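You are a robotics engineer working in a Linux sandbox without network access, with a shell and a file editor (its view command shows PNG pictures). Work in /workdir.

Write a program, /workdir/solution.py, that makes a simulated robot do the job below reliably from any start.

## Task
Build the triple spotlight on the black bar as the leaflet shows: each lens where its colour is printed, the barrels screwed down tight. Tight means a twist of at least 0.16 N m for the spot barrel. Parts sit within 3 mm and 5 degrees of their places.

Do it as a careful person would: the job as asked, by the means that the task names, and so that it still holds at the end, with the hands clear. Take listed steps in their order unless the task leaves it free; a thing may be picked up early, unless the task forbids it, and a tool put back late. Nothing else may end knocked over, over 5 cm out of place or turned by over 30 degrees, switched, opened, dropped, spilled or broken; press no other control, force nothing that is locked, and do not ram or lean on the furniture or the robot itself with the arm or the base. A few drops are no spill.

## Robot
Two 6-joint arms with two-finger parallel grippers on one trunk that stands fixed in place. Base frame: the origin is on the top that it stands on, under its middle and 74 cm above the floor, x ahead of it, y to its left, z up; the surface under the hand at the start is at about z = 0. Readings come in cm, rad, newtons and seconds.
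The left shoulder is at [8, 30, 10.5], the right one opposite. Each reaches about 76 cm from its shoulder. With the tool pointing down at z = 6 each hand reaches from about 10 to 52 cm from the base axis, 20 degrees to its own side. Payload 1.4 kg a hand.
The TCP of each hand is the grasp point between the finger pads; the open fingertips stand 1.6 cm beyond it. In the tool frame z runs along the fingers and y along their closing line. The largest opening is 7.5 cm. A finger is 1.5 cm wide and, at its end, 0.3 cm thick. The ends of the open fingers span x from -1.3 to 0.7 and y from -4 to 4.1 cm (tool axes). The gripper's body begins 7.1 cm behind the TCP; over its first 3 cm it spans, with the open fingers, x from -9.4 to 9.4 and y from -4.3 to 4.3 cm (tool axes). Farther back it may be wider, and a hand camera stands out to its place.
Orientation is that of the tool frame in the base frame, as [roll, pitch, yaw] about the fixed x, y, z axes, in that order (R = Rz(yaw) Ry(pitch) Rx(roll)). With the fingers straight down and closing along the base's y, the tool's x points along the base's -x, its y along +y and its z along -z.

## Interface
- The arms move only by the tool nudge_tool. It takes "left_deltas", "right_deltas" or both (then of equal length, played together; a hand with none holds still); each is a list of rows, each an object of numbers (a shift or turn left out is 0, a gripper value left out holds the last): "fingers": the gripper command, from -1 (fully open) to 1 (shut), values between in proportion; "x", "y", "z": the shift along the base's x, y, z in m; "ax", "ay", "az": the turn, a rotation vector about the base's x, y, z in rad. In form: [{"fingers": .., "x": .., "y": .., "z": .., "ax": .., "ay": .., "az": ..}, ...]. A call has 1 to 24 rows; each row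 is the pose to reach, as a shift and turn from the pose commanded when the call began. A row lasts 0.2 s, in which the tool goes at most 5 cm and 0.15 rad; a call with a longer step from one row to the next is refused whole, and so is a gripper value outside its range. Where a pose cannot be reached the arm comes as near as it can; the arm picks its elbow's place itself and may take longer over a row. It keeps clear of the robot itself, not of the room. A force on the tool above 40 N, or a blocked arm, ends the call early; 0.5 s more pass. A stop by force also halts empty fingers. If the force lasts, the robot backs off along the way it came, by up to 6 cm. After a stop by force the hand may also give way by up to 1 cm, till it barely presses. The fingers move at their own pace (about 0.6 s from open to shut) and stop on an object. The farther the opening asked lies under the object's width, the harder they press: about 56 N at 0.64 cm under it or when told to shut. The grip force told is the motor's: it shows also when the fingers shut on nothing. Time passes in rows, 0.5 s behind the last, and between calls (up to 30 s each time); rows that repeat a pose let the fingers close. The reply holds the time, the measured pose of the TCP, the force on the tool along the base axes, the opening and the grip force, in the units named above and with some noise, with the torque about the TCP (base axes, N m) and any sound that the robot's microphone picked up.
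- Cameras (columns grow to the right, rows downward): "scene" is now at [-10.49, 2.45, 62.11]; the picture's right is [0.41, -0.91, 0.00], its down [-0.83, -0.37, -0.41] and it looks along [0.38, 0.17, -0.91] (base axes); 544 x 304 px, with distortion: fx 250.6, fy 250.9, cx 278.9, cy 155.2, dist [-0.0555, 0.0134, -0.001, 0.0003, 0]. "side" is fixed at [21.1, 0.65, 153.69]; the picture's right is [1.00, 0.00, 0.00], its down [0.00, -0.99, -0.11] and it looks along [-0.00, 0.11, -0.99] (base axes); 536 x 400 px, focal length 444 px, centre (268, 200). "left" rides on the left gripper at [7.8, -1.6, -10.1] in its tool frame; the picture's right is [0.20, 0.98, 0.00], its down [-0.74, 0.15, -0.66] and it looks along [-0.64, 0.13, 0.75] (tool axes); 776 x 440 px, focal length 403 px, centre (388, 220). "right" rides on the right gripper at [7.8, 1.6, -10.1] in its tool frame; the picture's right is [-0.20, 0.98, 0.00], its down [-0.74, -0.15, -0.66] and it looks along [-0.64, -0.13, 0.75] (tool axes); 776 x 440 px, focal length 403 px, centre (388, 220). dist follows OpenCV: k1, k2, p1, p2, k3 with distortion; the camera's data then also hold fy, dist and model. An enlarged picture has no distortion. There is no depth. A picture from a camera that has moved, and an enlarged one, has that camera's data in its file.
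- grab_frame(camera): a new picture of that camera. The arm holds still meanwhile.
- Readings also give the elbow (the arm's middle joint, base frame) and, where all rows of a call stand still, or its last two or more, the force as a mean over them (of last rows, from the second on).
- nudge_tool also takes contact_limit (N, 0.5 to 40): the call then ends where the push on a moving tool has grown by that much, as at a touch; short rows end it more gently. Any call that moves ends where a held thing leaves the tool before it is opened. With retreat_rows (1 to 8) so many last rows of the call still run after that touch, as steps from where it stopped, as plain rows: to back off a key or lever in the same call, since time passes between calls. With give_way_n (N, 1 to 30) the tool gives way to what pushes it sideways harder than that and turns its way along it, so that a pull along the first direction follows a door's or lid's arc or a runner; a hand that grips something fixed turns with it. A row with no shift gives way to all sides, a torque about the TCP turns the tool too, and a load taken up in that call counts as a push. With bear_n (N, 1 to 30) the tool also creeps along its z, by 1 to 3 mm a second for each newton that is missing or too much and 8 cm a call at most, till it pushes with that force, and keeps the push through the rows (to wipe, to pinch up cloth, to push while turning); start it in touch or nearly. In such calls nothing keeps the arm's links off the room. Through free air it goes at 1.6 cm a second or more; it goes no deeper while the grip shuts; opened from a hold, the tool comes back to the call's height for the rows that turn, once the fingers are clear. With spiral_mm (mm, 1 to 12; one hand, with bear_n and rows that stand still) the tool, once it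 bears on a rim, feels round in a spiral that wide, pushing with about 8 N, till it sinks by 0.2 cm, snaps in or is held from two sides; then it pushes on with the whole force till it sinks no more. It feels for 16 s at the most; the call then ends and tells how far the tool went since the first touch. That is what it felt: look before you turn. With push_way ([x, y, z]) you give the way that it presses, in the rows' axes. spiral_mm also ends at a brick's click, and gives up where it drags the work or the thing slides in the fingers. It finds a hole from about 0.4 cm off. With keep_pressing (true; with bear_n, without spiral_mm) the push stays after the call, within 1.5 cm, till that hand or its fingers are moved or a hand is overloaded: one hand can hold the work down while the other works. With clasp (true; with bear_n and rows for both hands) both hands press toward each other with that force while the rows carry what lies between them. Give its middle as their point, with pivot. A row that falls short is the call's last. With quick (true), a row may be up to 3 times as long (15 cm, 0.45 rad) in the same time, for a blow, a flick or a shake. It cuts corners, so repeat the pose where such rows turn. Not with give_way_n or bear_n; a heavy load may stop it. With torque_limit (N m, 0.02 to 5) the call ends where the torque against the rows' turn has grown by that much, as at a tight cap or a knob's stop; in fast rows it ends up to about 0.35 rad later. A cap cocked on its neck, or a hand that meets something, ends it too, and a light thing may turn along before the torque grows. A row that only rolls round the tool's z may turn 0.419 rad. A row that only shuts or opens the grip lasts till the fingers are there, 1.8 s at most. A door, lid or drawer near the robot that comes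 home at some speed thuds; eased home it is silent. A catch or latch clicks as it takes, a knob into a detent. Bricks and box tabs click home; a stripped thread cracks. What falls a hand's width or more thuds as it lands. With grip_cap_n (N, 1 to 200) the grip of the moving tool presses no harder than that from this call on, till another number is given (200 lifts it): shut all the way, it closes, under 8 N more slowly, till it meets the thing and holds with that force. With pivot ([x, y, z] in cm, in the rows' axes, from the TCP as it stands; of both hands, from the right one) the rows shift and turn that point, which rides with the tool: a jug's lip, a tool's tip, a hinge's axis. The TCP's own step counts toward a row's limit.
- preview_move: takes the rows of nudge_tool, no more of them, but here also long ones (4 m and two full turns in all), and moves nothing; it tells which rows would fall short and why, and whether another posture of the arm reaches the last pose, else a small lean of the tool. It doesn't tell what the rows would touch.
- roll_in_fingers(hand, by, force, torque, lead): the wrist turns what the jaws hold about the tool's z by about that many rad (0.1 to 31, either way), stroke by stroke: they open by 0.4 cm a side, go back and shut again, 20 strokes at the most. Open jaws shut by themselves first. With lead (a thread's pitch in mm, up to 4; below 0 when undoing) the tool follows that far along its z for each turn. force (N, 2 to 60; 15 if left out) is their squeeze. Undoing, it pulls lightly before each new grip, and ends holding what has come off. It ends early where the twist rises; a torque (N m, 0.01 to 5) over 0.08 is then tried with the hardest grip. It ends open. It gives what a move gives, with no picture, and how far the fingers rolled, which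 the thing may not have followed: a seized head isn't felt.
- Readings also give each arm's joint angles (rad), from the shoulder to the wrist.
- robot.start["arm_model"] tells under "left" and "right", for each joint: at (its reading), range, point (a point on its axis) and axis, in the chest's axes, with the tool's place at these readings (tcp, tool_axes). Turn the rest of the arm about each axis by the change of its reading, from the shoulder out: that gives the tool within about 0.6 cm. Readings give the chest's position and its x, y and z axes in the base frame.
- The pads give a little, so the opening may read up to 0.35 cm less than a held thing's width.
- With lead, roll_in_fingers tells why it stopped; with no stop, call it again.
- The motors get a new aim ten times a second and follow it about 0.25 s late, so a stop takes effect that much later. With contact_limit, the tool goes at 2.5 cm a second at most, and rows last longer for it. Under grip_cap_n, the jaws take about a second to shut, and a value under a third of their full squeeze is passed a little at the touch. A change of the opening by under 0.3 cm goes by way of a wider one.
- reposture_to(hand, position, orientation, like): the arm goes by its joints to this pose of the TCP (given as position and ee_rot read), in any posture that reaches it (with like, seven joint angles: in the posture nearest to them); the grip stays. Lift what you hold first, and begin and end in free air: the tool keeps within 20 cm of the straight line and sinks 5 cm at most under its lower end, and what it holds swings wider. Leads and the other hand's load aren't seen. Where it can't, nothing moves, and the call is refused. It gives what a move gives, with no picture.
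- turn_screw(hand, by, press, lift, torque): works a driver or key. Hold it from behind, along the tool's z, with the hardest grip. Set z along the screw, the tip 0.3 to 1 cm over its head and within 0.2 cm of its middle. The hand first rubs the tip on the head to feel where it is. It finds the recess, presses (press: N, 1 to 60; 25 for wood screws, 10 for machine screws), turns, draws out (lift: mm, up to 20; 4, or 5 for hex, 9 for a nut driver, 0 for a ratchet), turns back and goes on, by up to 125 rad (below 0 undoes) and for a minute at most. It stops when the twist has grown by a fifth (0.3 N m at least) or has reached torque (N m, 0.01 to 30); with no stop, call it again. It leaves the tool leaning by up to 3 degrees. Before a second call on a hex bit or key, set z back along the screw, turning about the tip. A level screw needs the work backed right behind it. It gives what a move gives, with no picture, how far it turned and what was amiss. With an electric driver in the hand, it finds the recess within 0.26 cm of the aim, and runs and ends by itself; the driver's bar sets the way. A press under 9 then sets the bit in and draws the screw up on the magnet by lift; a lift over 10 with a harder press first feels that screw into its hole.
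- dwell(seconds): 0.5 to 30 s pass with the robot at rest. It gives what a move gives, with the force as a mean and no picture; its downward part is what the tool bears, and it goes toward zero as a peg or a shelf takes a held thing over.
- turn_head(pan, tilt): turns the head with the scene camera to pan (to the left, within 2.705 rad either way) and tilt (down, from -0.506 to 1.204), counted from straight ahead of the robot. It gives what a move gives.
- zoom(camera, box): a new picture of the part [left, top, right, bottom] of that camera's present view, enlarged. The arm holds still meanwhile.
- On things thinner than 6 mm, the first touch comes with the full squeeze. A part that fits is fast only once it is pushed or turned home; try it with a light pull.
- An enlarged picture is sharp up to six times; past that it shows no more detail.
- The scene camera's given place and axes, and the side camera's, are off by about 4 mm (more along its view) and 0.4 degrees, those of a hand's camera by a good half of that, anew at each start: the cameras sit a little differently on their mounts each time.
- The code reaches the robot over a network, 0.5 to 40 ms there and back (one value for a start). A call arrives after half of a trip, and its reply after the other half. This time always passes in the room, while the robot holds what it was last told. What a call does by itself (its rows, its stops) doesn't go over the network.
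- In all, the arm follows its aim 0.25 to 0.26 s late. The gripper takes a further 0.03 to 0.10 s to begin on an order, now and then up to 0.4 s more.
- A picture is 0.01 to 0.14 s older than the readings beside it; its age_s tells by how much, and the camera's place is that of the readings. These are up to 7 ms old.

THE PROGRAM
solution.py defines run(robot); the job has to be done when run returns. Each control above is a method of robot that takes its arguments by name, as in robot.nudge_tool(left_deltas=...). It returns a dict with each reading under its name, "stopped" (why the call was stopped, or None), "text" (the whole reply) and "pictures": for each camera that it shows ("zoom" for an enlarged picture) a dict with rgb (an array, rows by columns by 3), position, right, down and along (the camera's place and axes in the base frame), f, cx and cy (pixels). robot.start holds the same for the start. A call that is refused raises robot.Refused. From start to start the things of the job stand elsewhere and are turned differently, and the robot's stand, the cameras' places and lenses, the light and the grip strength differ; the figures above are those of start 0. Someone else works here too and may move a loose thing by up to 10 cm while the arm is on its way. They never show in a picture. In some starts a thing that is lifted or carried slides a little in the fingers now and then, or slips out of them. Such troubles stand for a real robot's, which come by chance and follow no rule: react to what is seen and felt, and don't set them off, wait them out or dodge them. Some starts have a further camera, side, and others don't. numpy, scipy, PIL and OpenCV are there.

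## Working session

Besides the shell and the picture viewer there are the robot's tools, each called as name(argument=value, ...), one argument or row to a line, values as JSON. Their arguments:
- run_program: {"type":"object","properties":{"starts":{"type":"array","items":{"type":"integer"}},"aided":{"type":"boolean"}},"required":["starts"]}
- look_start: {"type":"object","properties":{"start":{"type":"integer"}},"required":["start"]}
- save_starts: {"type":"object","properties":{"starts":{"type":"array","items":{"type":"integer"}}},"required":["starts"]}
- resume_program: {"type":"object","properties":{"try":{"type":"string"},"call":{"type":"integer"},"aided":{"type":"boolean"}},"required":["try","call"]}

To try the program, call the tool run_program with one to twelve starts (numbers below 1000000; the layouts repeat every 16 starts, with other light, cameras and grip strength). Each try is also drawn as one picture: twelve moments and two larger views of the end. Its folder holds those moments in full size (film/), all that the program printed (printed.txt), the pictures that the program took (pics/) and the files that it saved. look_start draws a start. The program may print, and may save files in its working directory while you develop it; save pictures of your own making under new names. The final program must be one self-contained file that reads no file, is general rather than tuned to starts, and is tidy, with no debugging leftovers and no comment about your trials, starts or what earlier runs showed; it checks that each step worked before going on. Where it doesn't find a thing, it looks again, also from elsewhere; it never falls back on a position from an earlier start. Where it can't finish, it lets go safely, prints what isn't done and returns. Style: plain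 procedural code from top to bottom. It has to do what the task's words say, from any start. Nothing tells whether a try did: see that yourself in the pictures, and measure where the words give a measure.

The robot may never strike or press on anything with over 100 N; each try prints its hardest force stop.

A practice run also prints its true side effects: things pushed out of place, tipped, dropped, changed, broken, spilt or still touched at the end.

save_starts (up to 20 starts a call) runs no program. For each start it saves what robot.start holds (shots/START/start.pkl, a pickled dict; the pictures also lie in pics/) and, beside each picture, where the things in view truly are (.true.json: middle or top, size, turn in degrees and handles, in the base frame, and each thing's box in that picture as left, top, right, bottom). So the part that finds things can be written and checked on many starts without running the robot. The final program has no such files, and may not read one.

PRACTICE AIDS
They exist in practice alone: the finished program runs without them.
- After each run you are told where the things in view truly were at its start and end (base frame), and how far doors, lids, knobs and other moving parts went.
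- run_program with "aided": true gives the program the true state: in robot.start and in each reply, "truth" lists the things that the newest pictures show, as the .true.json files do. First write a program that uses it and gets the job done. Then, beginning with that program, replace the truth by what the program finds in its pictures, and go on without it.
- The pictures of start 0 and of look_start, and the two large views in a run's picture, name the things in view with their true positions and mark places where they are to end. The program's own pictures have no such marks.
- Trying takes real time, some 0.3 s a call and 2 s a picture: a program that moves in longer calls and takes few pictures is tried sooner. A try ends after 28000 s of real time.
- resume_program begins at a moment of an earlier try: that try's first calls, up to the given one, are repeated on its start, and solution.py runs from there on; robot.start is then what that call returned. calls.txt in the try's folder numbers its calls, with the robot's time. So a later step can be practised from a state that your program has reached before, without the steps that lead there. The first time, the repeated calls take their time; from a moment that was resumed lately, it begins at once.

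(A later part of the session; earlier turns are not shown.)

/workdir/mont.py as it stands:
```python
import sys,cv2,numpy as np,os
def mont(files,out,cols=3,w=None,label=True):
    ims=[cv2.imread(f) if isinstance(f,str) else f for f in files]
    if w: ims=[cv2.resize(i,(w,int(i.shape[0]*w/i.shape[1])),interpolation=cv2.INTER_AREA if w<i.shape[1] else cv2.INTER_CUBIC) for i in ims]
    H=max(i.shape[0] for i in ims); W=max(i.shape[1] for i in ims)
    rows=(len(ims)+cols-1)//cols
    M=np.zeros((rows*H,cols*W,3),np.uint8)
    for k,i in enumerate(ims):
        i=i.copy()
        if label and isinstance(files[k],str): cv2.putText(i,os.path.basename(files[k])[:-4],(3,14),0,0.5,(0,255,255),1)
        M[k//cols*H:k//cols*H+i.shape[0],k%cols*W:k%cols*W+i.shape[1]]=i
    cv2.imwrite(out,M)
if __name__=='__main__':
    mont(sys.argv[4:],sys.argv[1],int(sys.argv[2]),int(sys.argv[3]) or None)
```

run_program(
  starts=[352,353,354,355,361,367],
)

```text
start 352: the program ran to its end; ended at 1540 s after 791 calls; force stops 0; side effects: none; picture: runs/041_start352/film.png
truly, at the start (base frame, cm): ceiling bar middle [19.3, 4.7, 1.7], turned -72.0 degrees; heat sink middle [21.3, 26.6, 1.8], turned 123.0 degrees; led module middle [38.0, 10.1, 0.6], turned 9.0 degrees; reflector cup middle [16.0, 60.3, 1.2], turned 44.0 degrees; amber lens middle [33.3, 2.7, 0.6], turned 124.0 degrees; heat sink middle [15.4, 44.1, 1.8], turned 149.0 degrees; led module middle [38.4, 33.1, 0.6], turned 156.0 degrees; reflector cup middle [32.0, 58.9, 1.2], turned 44.0 degrees; white lens middle [33.1, -32.8, 0.6], turned 10.0 degrees; heat sink middle [32.2, 48.1, 1.8], turned -61.0 degrees; led module middle [46.6, 54.0, 0.6], turned 130.0 degrees; reflector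 cup middle [40.0, 23.6, 1.2], turned 110.0 degrees; blue lens middle [39.0, -18.4, 0.6], turned -171.0 degrees; spot barrel middle [4.8, -12.8, 3.5], turned -66.0 degrees; spot barrel middle [16.8, -20.5, 3.5], turned -125.0 degrees; spot barrel middle [43.1, -2.9, 3.5], turned -85.0 degrees
truly, at the end (base frame, cm): ceiling bar middle [19.3, 4.7, 1.7], turned -73.0 degrees; heat sink middle [16.3, 14.3, 4.2], turned 107.0 degrees; led module middle [22.3, -4.8, 5.8], turned -73.0 degrees; reflector cup middle [19.3, 4.7, 7.1], turned 17.0 degrees; amber lens middle [16.3, 14.4, 8.4], turned 155.0 degrees; heat sink middle [19.3, 4.7, 4.2], turned 108.0 degrees; led module middle [16.3, 14.3, 5.8], turned 106.0 degrees; reflector cup middle [16.3, 14.4, 7.1], turned 2.0 degrees; white lens middle [19.3, 4.7, 8.4], turned 48.0 degrees; heat sink middle [22.3, -4.8, 4.2], turned 107.0 degrees; led module middle [19.3, 4.7, 5.8], turned -73.0 degrees; reflector cup middle [22.3, -4.8, 7.1], turned -174.0 degrees; blue lens middle [22.3, -4.8, 8.4], turned -162.0 degrees; spot barrel middle [19.3, 4.7, 5.9], turned -163.0 degrees; spot barrel middle [22.3, -4.9, 5.9], turned -19.0 degrees; spot barrel middle [16.3, 14.2, 5.9], turned -48.0 degrees
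Looking again, as a sink was lost from sight.
Looking again, as a sink is no longer where it was.
The spotlight is built and its barrels are tight.

start 353: the program ran to its end; ended at 1564 s after 788 calls; force stops 0; side effects: none; picture: runs/041_start353/film.png
truly, at the start (base frame, cm): ceiling bar middle [26.9, -1.8, 1.7], turned -92.0 degrees; heat sink middle [39.0, 4.7, 1.8], turned -116.0 degrees; led module middle [45.0, 37.8, 0.6], turned -84.0 degrees; reflector cup middle [37.6, -11.0, 1.2], turned 57.0 degrees; amber lens middle [35.5, -49.4, 0.6], turned 76.0 degrees; heat sink middle [50.0, 16.0, 1.8], turned 132.0 degrees; led module middle [17.6, 18.9, 0.6], turned 16.0 degrees; reflector cup middle [35.8, 42.3, 1.2], turned -127.0 degrees; white lens middle [15.2, -38.7, 0.6], turned 10.0 degrees; heat sink middle [23.4, 33.8, 1.8], turned -26.0 degrees; led module middle [16.8, -3.7, 0.6], turned 50.0 degrees; reflector cup middle [34.1, 25.6, 1.2], turned 116.0 degrees; blue lens middle [35.2, -24.4, 0.6], turned 4.0 degrees; spot barrel middle [48.6, -55.5, 3.5], turned -153.0 degrees; spot barrel middle [5.7, -51.2, 3.5], turned -179.0 degrees; spot barrel middle [37.1, -38.3, 3.5], turned 122.0 degrees
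truly, at the end (base frame, cm): ceiling bar middle [26.9, -1.8, 1.7], turned -92.0 degrees; heat sink middle [26.5, -11.9, 4.2], turned 88.0 degrees; led module middle [26.8, -1.9, 5.8], turned 87.0 degrees; reflector cup middle [26.4, -11.9, 7.1], turned 37.0 degrees; amber lens middle [27.1, 8.1, 8.4], turned 158.0 degrees; heat sink middle [26.9, -1.8, 4.2], turned -92.0 degrees; led module middle [27.1, 8.1, 5.8], turned 88.0 degrees; reflector cup middle [26.8, -2.0, 7.1], turned 95.0 degrees; white lens middle [26.8, -2.0, 8.4], turned 160.0 degrees; heat sink middle [27.2, 8.2, 4.2], turned -92.0 degrees; led module middle [26.4, -11.9, 5.8], turned -92.0 degrees; reflector cup middle [27.1, 8.1, 7.1], turned 106.0 degrees; blue lens middle [26.4, -11.9, 8.4], turned -3.0 degrees; spot barrel middle [27.2, 8.2, 5.9], turned -108.0 degrees; spot barrel middle [26.9, -1.8, 5.9], turned -59.0 degrees; spot barrel middle [26.5, -11.8, 5.9], turned 137.0 degrees
Looking again, as a led was lost from sight.
The spotlight is built and its barrels are tight.

start 354: the program ran to its end; ended at 1788 s after 914 calls; force stops 0; side effects: none; picture: runs/041_start354/film.png
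truly, at the start (base frame, cm): ceiling bar middle [38.9, 0.9, 1.7], turned 67.0 degrees; heat sink middle [25.1, 34.8, 1.8], turned 173.0 degrees; led module middle [46.4, 41.6, 0.6], turned 156.0 degrees; reflector cup middle [34.5, 47.2, 1.2], turned 93.0 degrees; amber lens middle [29.7, -25.5, 0.6], turned 163.0 degrees; heat sink middle [17.9, 34.4, 1.8], turned 153.0 degrees; led module middle [35.0, 39.6, 0.6], turned -14.0 degrees; reflector cup middle [34.7, 25.2, 1.2], turned -96.0 degrees; white lens middle [21.5, -24.6, 0.6], turned 24.0 degrees; heat sink middle [26.1, 43.4, 1.8], turned -49.0 degrees; led module middle [17.1, 16.7, 0.6], turned -167.0 degrees; reflector cup middle [43.5, 22.8, 1.2], turned 164.0 degrees; blue lens middle [45.2, -23.4, 0.6], turned 59.0 degrees; spot barrel middle [41.3, -31.1, 3.5], turned 173.0 degrees; spot barrel middle [14.9, -12.3, 3.5], turned 96.0 degrees; spot barrel middle [47.1, -47.6, 3.5], turned -21.0 degrees
truly, at the end (base frame, cm): ceiling bar middle [38.9, 0.9, 1.7], turned 67.0 degrees; led module middle [42.8, 10.1, 5.8], turned 67.0 degrees; reflector cup middle [42.9, 10.1, 7.1], turned 42.0 degrees; amber lens middle [34.9, -8.1, 8.4], turned -45.0 degrees; heat sink middle [34.9, -8.3, 4.2], turned -114.0 degrees; led module middle [38.9, 1.0, 5.8], turned -113.0 degrees; white lens middle [38.9, 1.1, 8.4], turned 167.0 degrees; heat sink middle [38.9, 0.9, 4.2], turned 67.0 degrees; led module middle [34.9, -8.2, 5.8], turned -114.0 degrees; reflector cup middle [34.9, -8.2, 7.1], turned 136.0 degrees; blue lens middle [42.9, 10.1, 8.4], turned 150.0 degrees; spot barrel middle [34.9, -8.3, 5.9], turned 166.0 degrees; spot barrel middle [42.8, 10.1, 5.9], turned 164.0 degrees; spot barrel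 middle [38.9, 0.9, 5.9], turned 63.0 degrees; strip pack middle [21.5, 78.5, 0.8], turned 3.0 degrees
Looking again, as a sink was lost from sight.
The spotlight is built and its barrels are tight.

start 355: the program ran to its end; ended at 1653 s after 824 calls; force stops 0; side effects: none; picture: runs/041_start355/film.png
truly, at the start (base frame, cm): ceiling bar middle [31.8, -17.9, 1.7], turned -89.0 degrees; heat sink middle [6.5, -13.0, 1.8], turned -29.0 degrees; led module middle [24.5, 8.3, 0.6], turned 17.0 degrees; reflector cup middle [41.0, 29.8, 1.2], turned 169.0 degrees; amber lens middle [48.1, -49.0, 0.6], turned 98.0 degrees; heat sink middle [40.8, 7.0, 1.8], turned 167.0 degrees; led module middle [42.7, -11.9, 0.6], turned 92.0 degrees; reflector cup middle [51.6, 13.9, 1.2], turned -32.0 degrees; heat sink middle [15.3, -4.2, 1.8], turned -92.0 degrees; led module middle [36.1, 13.8, 0.6], turned -61.0 degrees; reflector cup middle [29.5, 25.7, 1.2], turned -28.0 degrees; blue lens middle [41.1, -32.6, 0.6], turned 67.0 degrees; spot barrel middle [14.7, -16.7, 3.5], turned 77.0 degrees; spot barrel middle [13.1, -51.0, 3.5], turned -15.0 degrees; spot barrel middle [42.0, -22.2, 3.5], turned 15.0 degrees; leaflet middle [60.2, -18.8, 13.3], turned -96.0 degrees
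truly, at the end (base frame, cm): ceiling bar middle [31.8, -17.9, 1.7], turned -89.0 degrees; heat sink middle [31.9, -27.9, 4.2], turned -90.0 degrees; led module middle [31.8, -27.9, 5.8], turned -90.0 degrees; reflector cup middle [31.7, -18.0, 7.1], turned 31.0 degrees; amber lens middle [31.6, -7.9, 8.4], turned 134.0 degrees; heat sink middle [31.7, -8.0, 4.2], turned -89.0 degrees; led module middle [31.7, -17.9, 5.8], turned 91.0 degrees; reflector cup middle [31.7, -7.9, 7.1], turned -73.0 degrees; white lens middle [31.7, -18.0, 8.4], turned 117.0 degrees; heat sink middle [31.8, -17.9, 4.2], turned -89.0 degrees; led module middle [31.7, -7.9, 5.8], turned 91.0 degrees; reflector cup middle [31.8, -27.9, 7.1], turned -144.0 degrees; blue lens middle [31.7, -27.9, 8.4], turned -173.0 degrees; spot barrel middle [31.7, -7.9, 5.9], turned -135.0 degrees; spot barrel middle [31.8, -17.9, 5.9], turned 67.0 degrees; spot barrel middle [31.9, -27.9, 5.9], turned -75.0 degrees
Looking again, as the right hand is held up short of its place.
The spotlight is built and its barrels are tight.

start 361: the program ran to its end; ended at 2110 s after 955 calls; force stops 0; side effects: none; picture: runs/041_start361/film.png
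truly, at the start (base frame, cm): ceiling bar middle [33.2, 6.1, 1.7], turned 90.0 degrees; heat sink middle [13.3, 10.8, 1.8], turned -142.0 degrees; led module middle [42.4, 35.0, 0.6], turned -67.0 degrees; reflector cup middle [19.3, 19.5, 1.2], turned 18.0 degrees; amber lens middle [43.7, -11.9, 0.6], turned -137.0 degrees; heat sink middle [19.4, 52.1, 1.8], turned 160.0 degrees; led module middle [34.3, 46.4, 0.6], turned 169.0 degrees; reflector cup middle [19.3, 33.3, 1.2], turned -142.0 degrees; white lens middle [39.3, -46.7, 0.6], turned -99.0 degrees; heat sink middle [22.4, 7.5, 1.8], turned 4.0 degrees; reflector cup middle [63.0, 32.1, 1.2], turned 144.0 degrees; blue lens middle [20.9, -16.8, 0.6], turned 111.0 degrees; spot barrel middle [10.6, -4.4, 3.5], turned 28.0 degrees; spot barrel middle [44.6, -36.3, 3.5], turned -141.0 degrees; spot barrel middle [20.6, -41.0, 3.5], turned -60.0 degrees; supply carton middle [64.5, -42.5, 3.5], turned -83.0 degrees
truly, at the end (base frame, cm): ceiling bar middle [33.1, 6.2, 1.7], turned 90.0 degrees; heat sink middle [33.1, 16.1, 4.2], turned -90.0 degrees; led module middle [33.1, 6.1, 5.8], turned 90.0 degrees; reflector cup middle [33.1, 6.0, 7.1], turned -145.0 degrees; amber lens middle [33.2, -3.8, 8.4], turned -121.0 degrees; heat sink middle [33.2, 6.1, 4.2], turned 90.0 degrees; led module middle [33.1, 16.2, 5.8], turned 90.0 degrees; reflector cup middle [33.2, -3.8, 7.1], turned -8.0 degrees; white lens middle [33.1, 6.0, 8.4], turned -26.0 degrees; heat sink middle [33.2, -3.9, 4.2], turned -90.0 degrees; reflector cup middle [33.1, 16.2, 7.1], turned 157.0 degrees; blue lens middle [33.1, 16.2, 8.4], turned 171.0 degrees; spot barrel middle [33.1, 16.2, 5.9], turned 101.0 degrees; spot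 barrel middle [33.2, -3.8, 5.9], turned -99.0 degrees; spot barrel middle [33.1, 6.2, 5.9], turned -84.0 degrees; strip pack middle [21.5, 78.5, 0.8], turned 3.0 degrees
Looking again, as the left hand is held up short of its place.
Looking again, as no barrel is to be seen.
The spotlight is built and its barrels are tight.

start 367: the program ran to its end; ended at 1577 s after 776 calls; force stops 0; side effects: none; picture: runs/041_start367/film.png
truly, at the start (base frame, cm): ceiling bar middle [32.0, -8.4, 1.7], turned -89.0 degrees; heat sink middle [29.4, 27.4, 1.8], turned -66.0 degrees; led module middle [38.6, 20.4, 0.6], turned 11.0 degrees; reflector cup middle [38.0, 32.7, 1.2], turned -120.0 degrees; amber lens middle [15.8, -47.6, 0.6], turned 144.0 degrees; heat sink middle [12.9, -0.5, 1.8], turned -128.0 degrees; led module middle [47.0, -4.7, 0.6], turned -74.0 degrees; reflector cup middle [28.8, 41.7, 1.2], turned -16.0 degrees; white lens middle [19.5, -24.2, 0.6], turned -80.0 degrees; heat sink middle [47.3, 29.8, 1.8], turned -165.0 degrees; led module middle [27.9, 13.4, 0.6], turned 141.0 degrees; reflector cup middle [47.2, 41.2, 1.2], turned 157.0 degrees; blue lens middle [43.7, -22.9, 0.6], turned 123.0 degrees; spot barrel middle [32.3, -30.7, 3.5], turned 54.0 degrees; spot barrel middle [12.4, -15.3, 3.5], turned 1.0 degrees; spot barrel middle [42.2, -13.2, 3.5], turned 85.0 degrees
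truly, at the end (base frame, cm): ceiling bar middle [32.0, -8.4, 1.7], turned -89.0 degrees; heat sink middle [32.0, -8.4, 4.2], turned 92.0 degrees; led module middle [31.8, 1.7, 5.8], turned 91.0 degrees; reflector cup middle [31.8, 1.7, 7.1], turned -126.0 degrees; amber lens middle [31.8, 1.7, 8.4], turned -140.0 degrees; heat sink middle [32.2, -18.4, 4.2], turned 91.0 degrees; led module middle [32.3, -18.4, 5.8], turned 91.0 degrees; reflector cup middle [32.0, -8.4, 7.1], turned 172.0 degrees; white lens middle [32.0, -8.5, 8.4], turned 10.0 degrees; heat sink middle [31.8, 1.6, 4.2], turned -89.0 degrees; led module middle [32.1, -8.4, 5.8], turned -88.0 degrees; reflector cup middle [32.2, -18.4, 7.1], turned -52.0 degrees; blue lens middle [32.2, -18.4, 8.4], turned -170.0 degrees; spot barrel middle [32.0, -8.4, 5.9], turned 84.0 degrees; spot barrel middle [31.8, 1.6, 5.9], turned -172.0 degrees; spot barrel middle [32.2, -18.4, 5.9], turned 9.0 degrees
The spotlight is built and its barrels are tight.
```

```bash
cd /workdir; F=""; for s in 352 353 354 355 361 367; do F="$F runs/041_start$s/pics/$(ls runs/041_start$s/pics | grep zoom.png | sort -n | tail -1)"; done; python3 mont.py /tmp/ends.png 3 520 $F; python3 dev/lensofs2.py '041_*'; cmp solution.py runs/041_start367/solution.py && cmp solution.py runs/040_start340/solution.py && echo same; cat runs/04[01]_*/printed.txt | sort | uniq -c | sort -rn; grep -n "#" solution.py | cut -c1-130; grep -n "print(" solution.py
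```

```text
041_start352 ['-', '-', '-']
041_start353 ['-', '-', 'n25 0.190(0.006)']
041_start354 ['-', '-', '-']
041_start355 ['-', '-', '-']
041_start361 ['-', '-', 'n25 0.142(0.005)']
041_start367 ['n13 0.272(0.004)', '-']
same
     18 The spotlight is built and its barrels are tight.
      3 Looking again, as the left hand is held up short of its place.
      3 Looking again, as a sink was lost from sight.
      3 Looking again, as a sink is no longer where it was.
      2 Looking again, as the right hand is held up short of its place.
      2 Looking again, as a led was lost from sight.
      1 Looking again, as the fingers do not get to a barrel.
      1 Looking again, as no lens is to be seen.
      1 Looking again, as no barrel is to be seen.
      1 Looking again, as a sink slipped out of the left hand.
      1 Looking again, as a lens would not go into its seat.
      1 Looking again, as a cup was lost from sight.
      1 Looking again, as a cup is no longer where it was.
19:# The arm: joint ranges (the elbow is kept bent), how far friction keeps each joint behind its command,
20:# and the run-up that settles this.
29:# Points on the motor that stands out from the wrist, in the tool frame of a hand that is neither yawed nor rolled.
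33:# A finger's outline in the tool frame: x, distance outward from the pad, z.
37:# The parts, each in a frame at the middle of its underside.
38:# solids: cylinders (radius, bottom, top); rings: circular edges (radius, height); face: the clearest of them;
39:# tip: height of the fingertips in the grasp; seat: its height when fitted; depth: how far it slides in.
60:# How the parts look along circles (radius, height[, half of the arc that faces the camera]): the ranges of
61:# warmth and lightness, compared with the table's, of the lightness's spread and of its deepest dip.
80:# The grasps to choose from.
84:# How a sink can rest when it has tipped over, as its lean and its yaw to the lean: on its rim and the long
85:# or the short edge of its foot, or on its side. A hand can undo only so much of the lean.
89:# The merit that a model's fit to a picture has to have; the merit that leaves no doubt, and the same
90:# for the best of a search through many poses.
93:# The doubt about a thing's place, lean and yaw as a hand sees it: after a long, a short and a tiny move;
94:# for a part on the way down to it or tipped over; for a part that is held, that has been let go and that has slid.
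99:# Grips in N: the light one slips on a barrel that has come down. Twists in N m, as read with the wrist's friction.
103:# A barrel that stops before it has been turned this far is not down.
106:# Where a hand looks for what the head cannot see: the arm's swing and reach, and the hand's turn.
113:# ---------------------------------------------------------------- geometry
256:# ---------------------------------------------------------------- edge models and their fit to a picture
558:# ---------------------------------------------------------------- finding things in a picture
734:# ---------------------------------------------------------------- moving
921:# ---------------------------------------------------------------- looking with a hand's camera
985:# ---------------------------------------------------------------- choosing grasps and ways that are clear
1282:# ---------------------------------------------------------------- mapping the table
1495:# ---------------------------------------------------------------- picking up and setting down
1699:# ---------------------------------------------------------------- fitting a part
1837:# ---------------------------------------------------------------- screwing a barrel down
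1905:# ---------------------------------------------------------------- the job
1813:        print("A %s does not sit as it should and is taken again." % kind)
1973:    print("Looking again, as %s." % setback)
1985:    print("Not done: " + ", ".join(undone) if undone else "The spotlight is built and its barrels are tight.")
2017:        print("The hands could not be cleared, as %s." % setback)
```

View /tmp/ends.png

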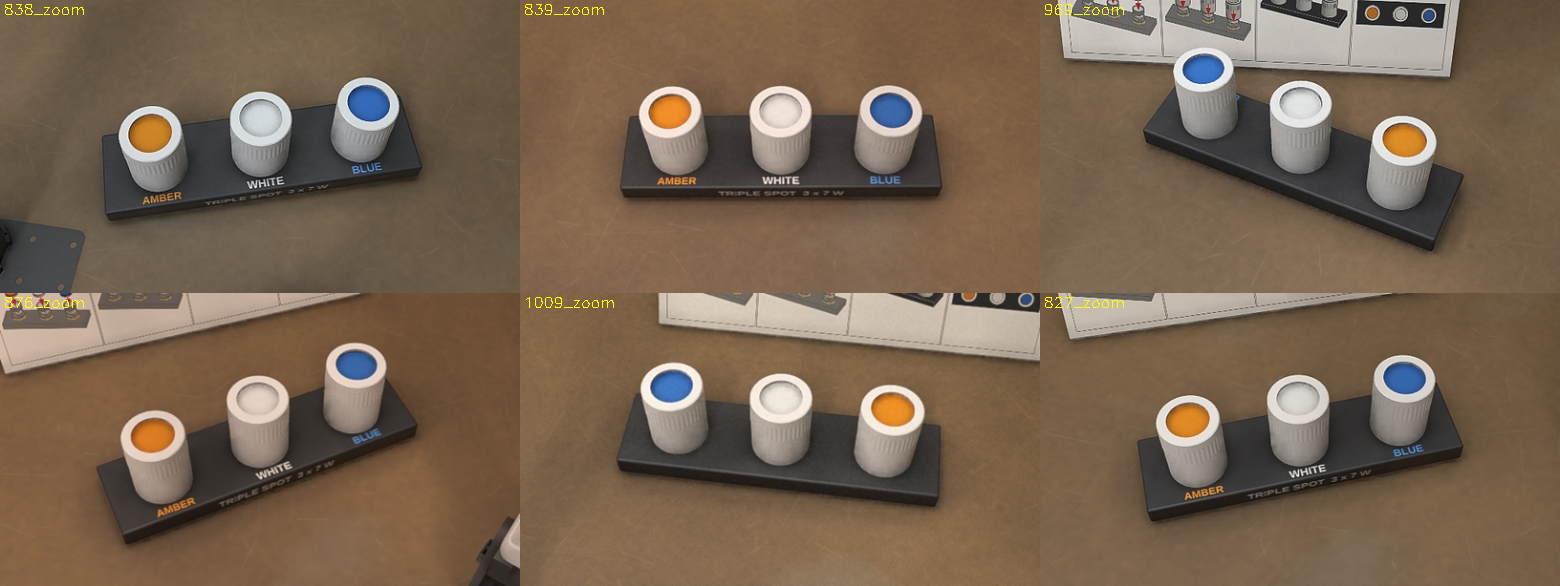

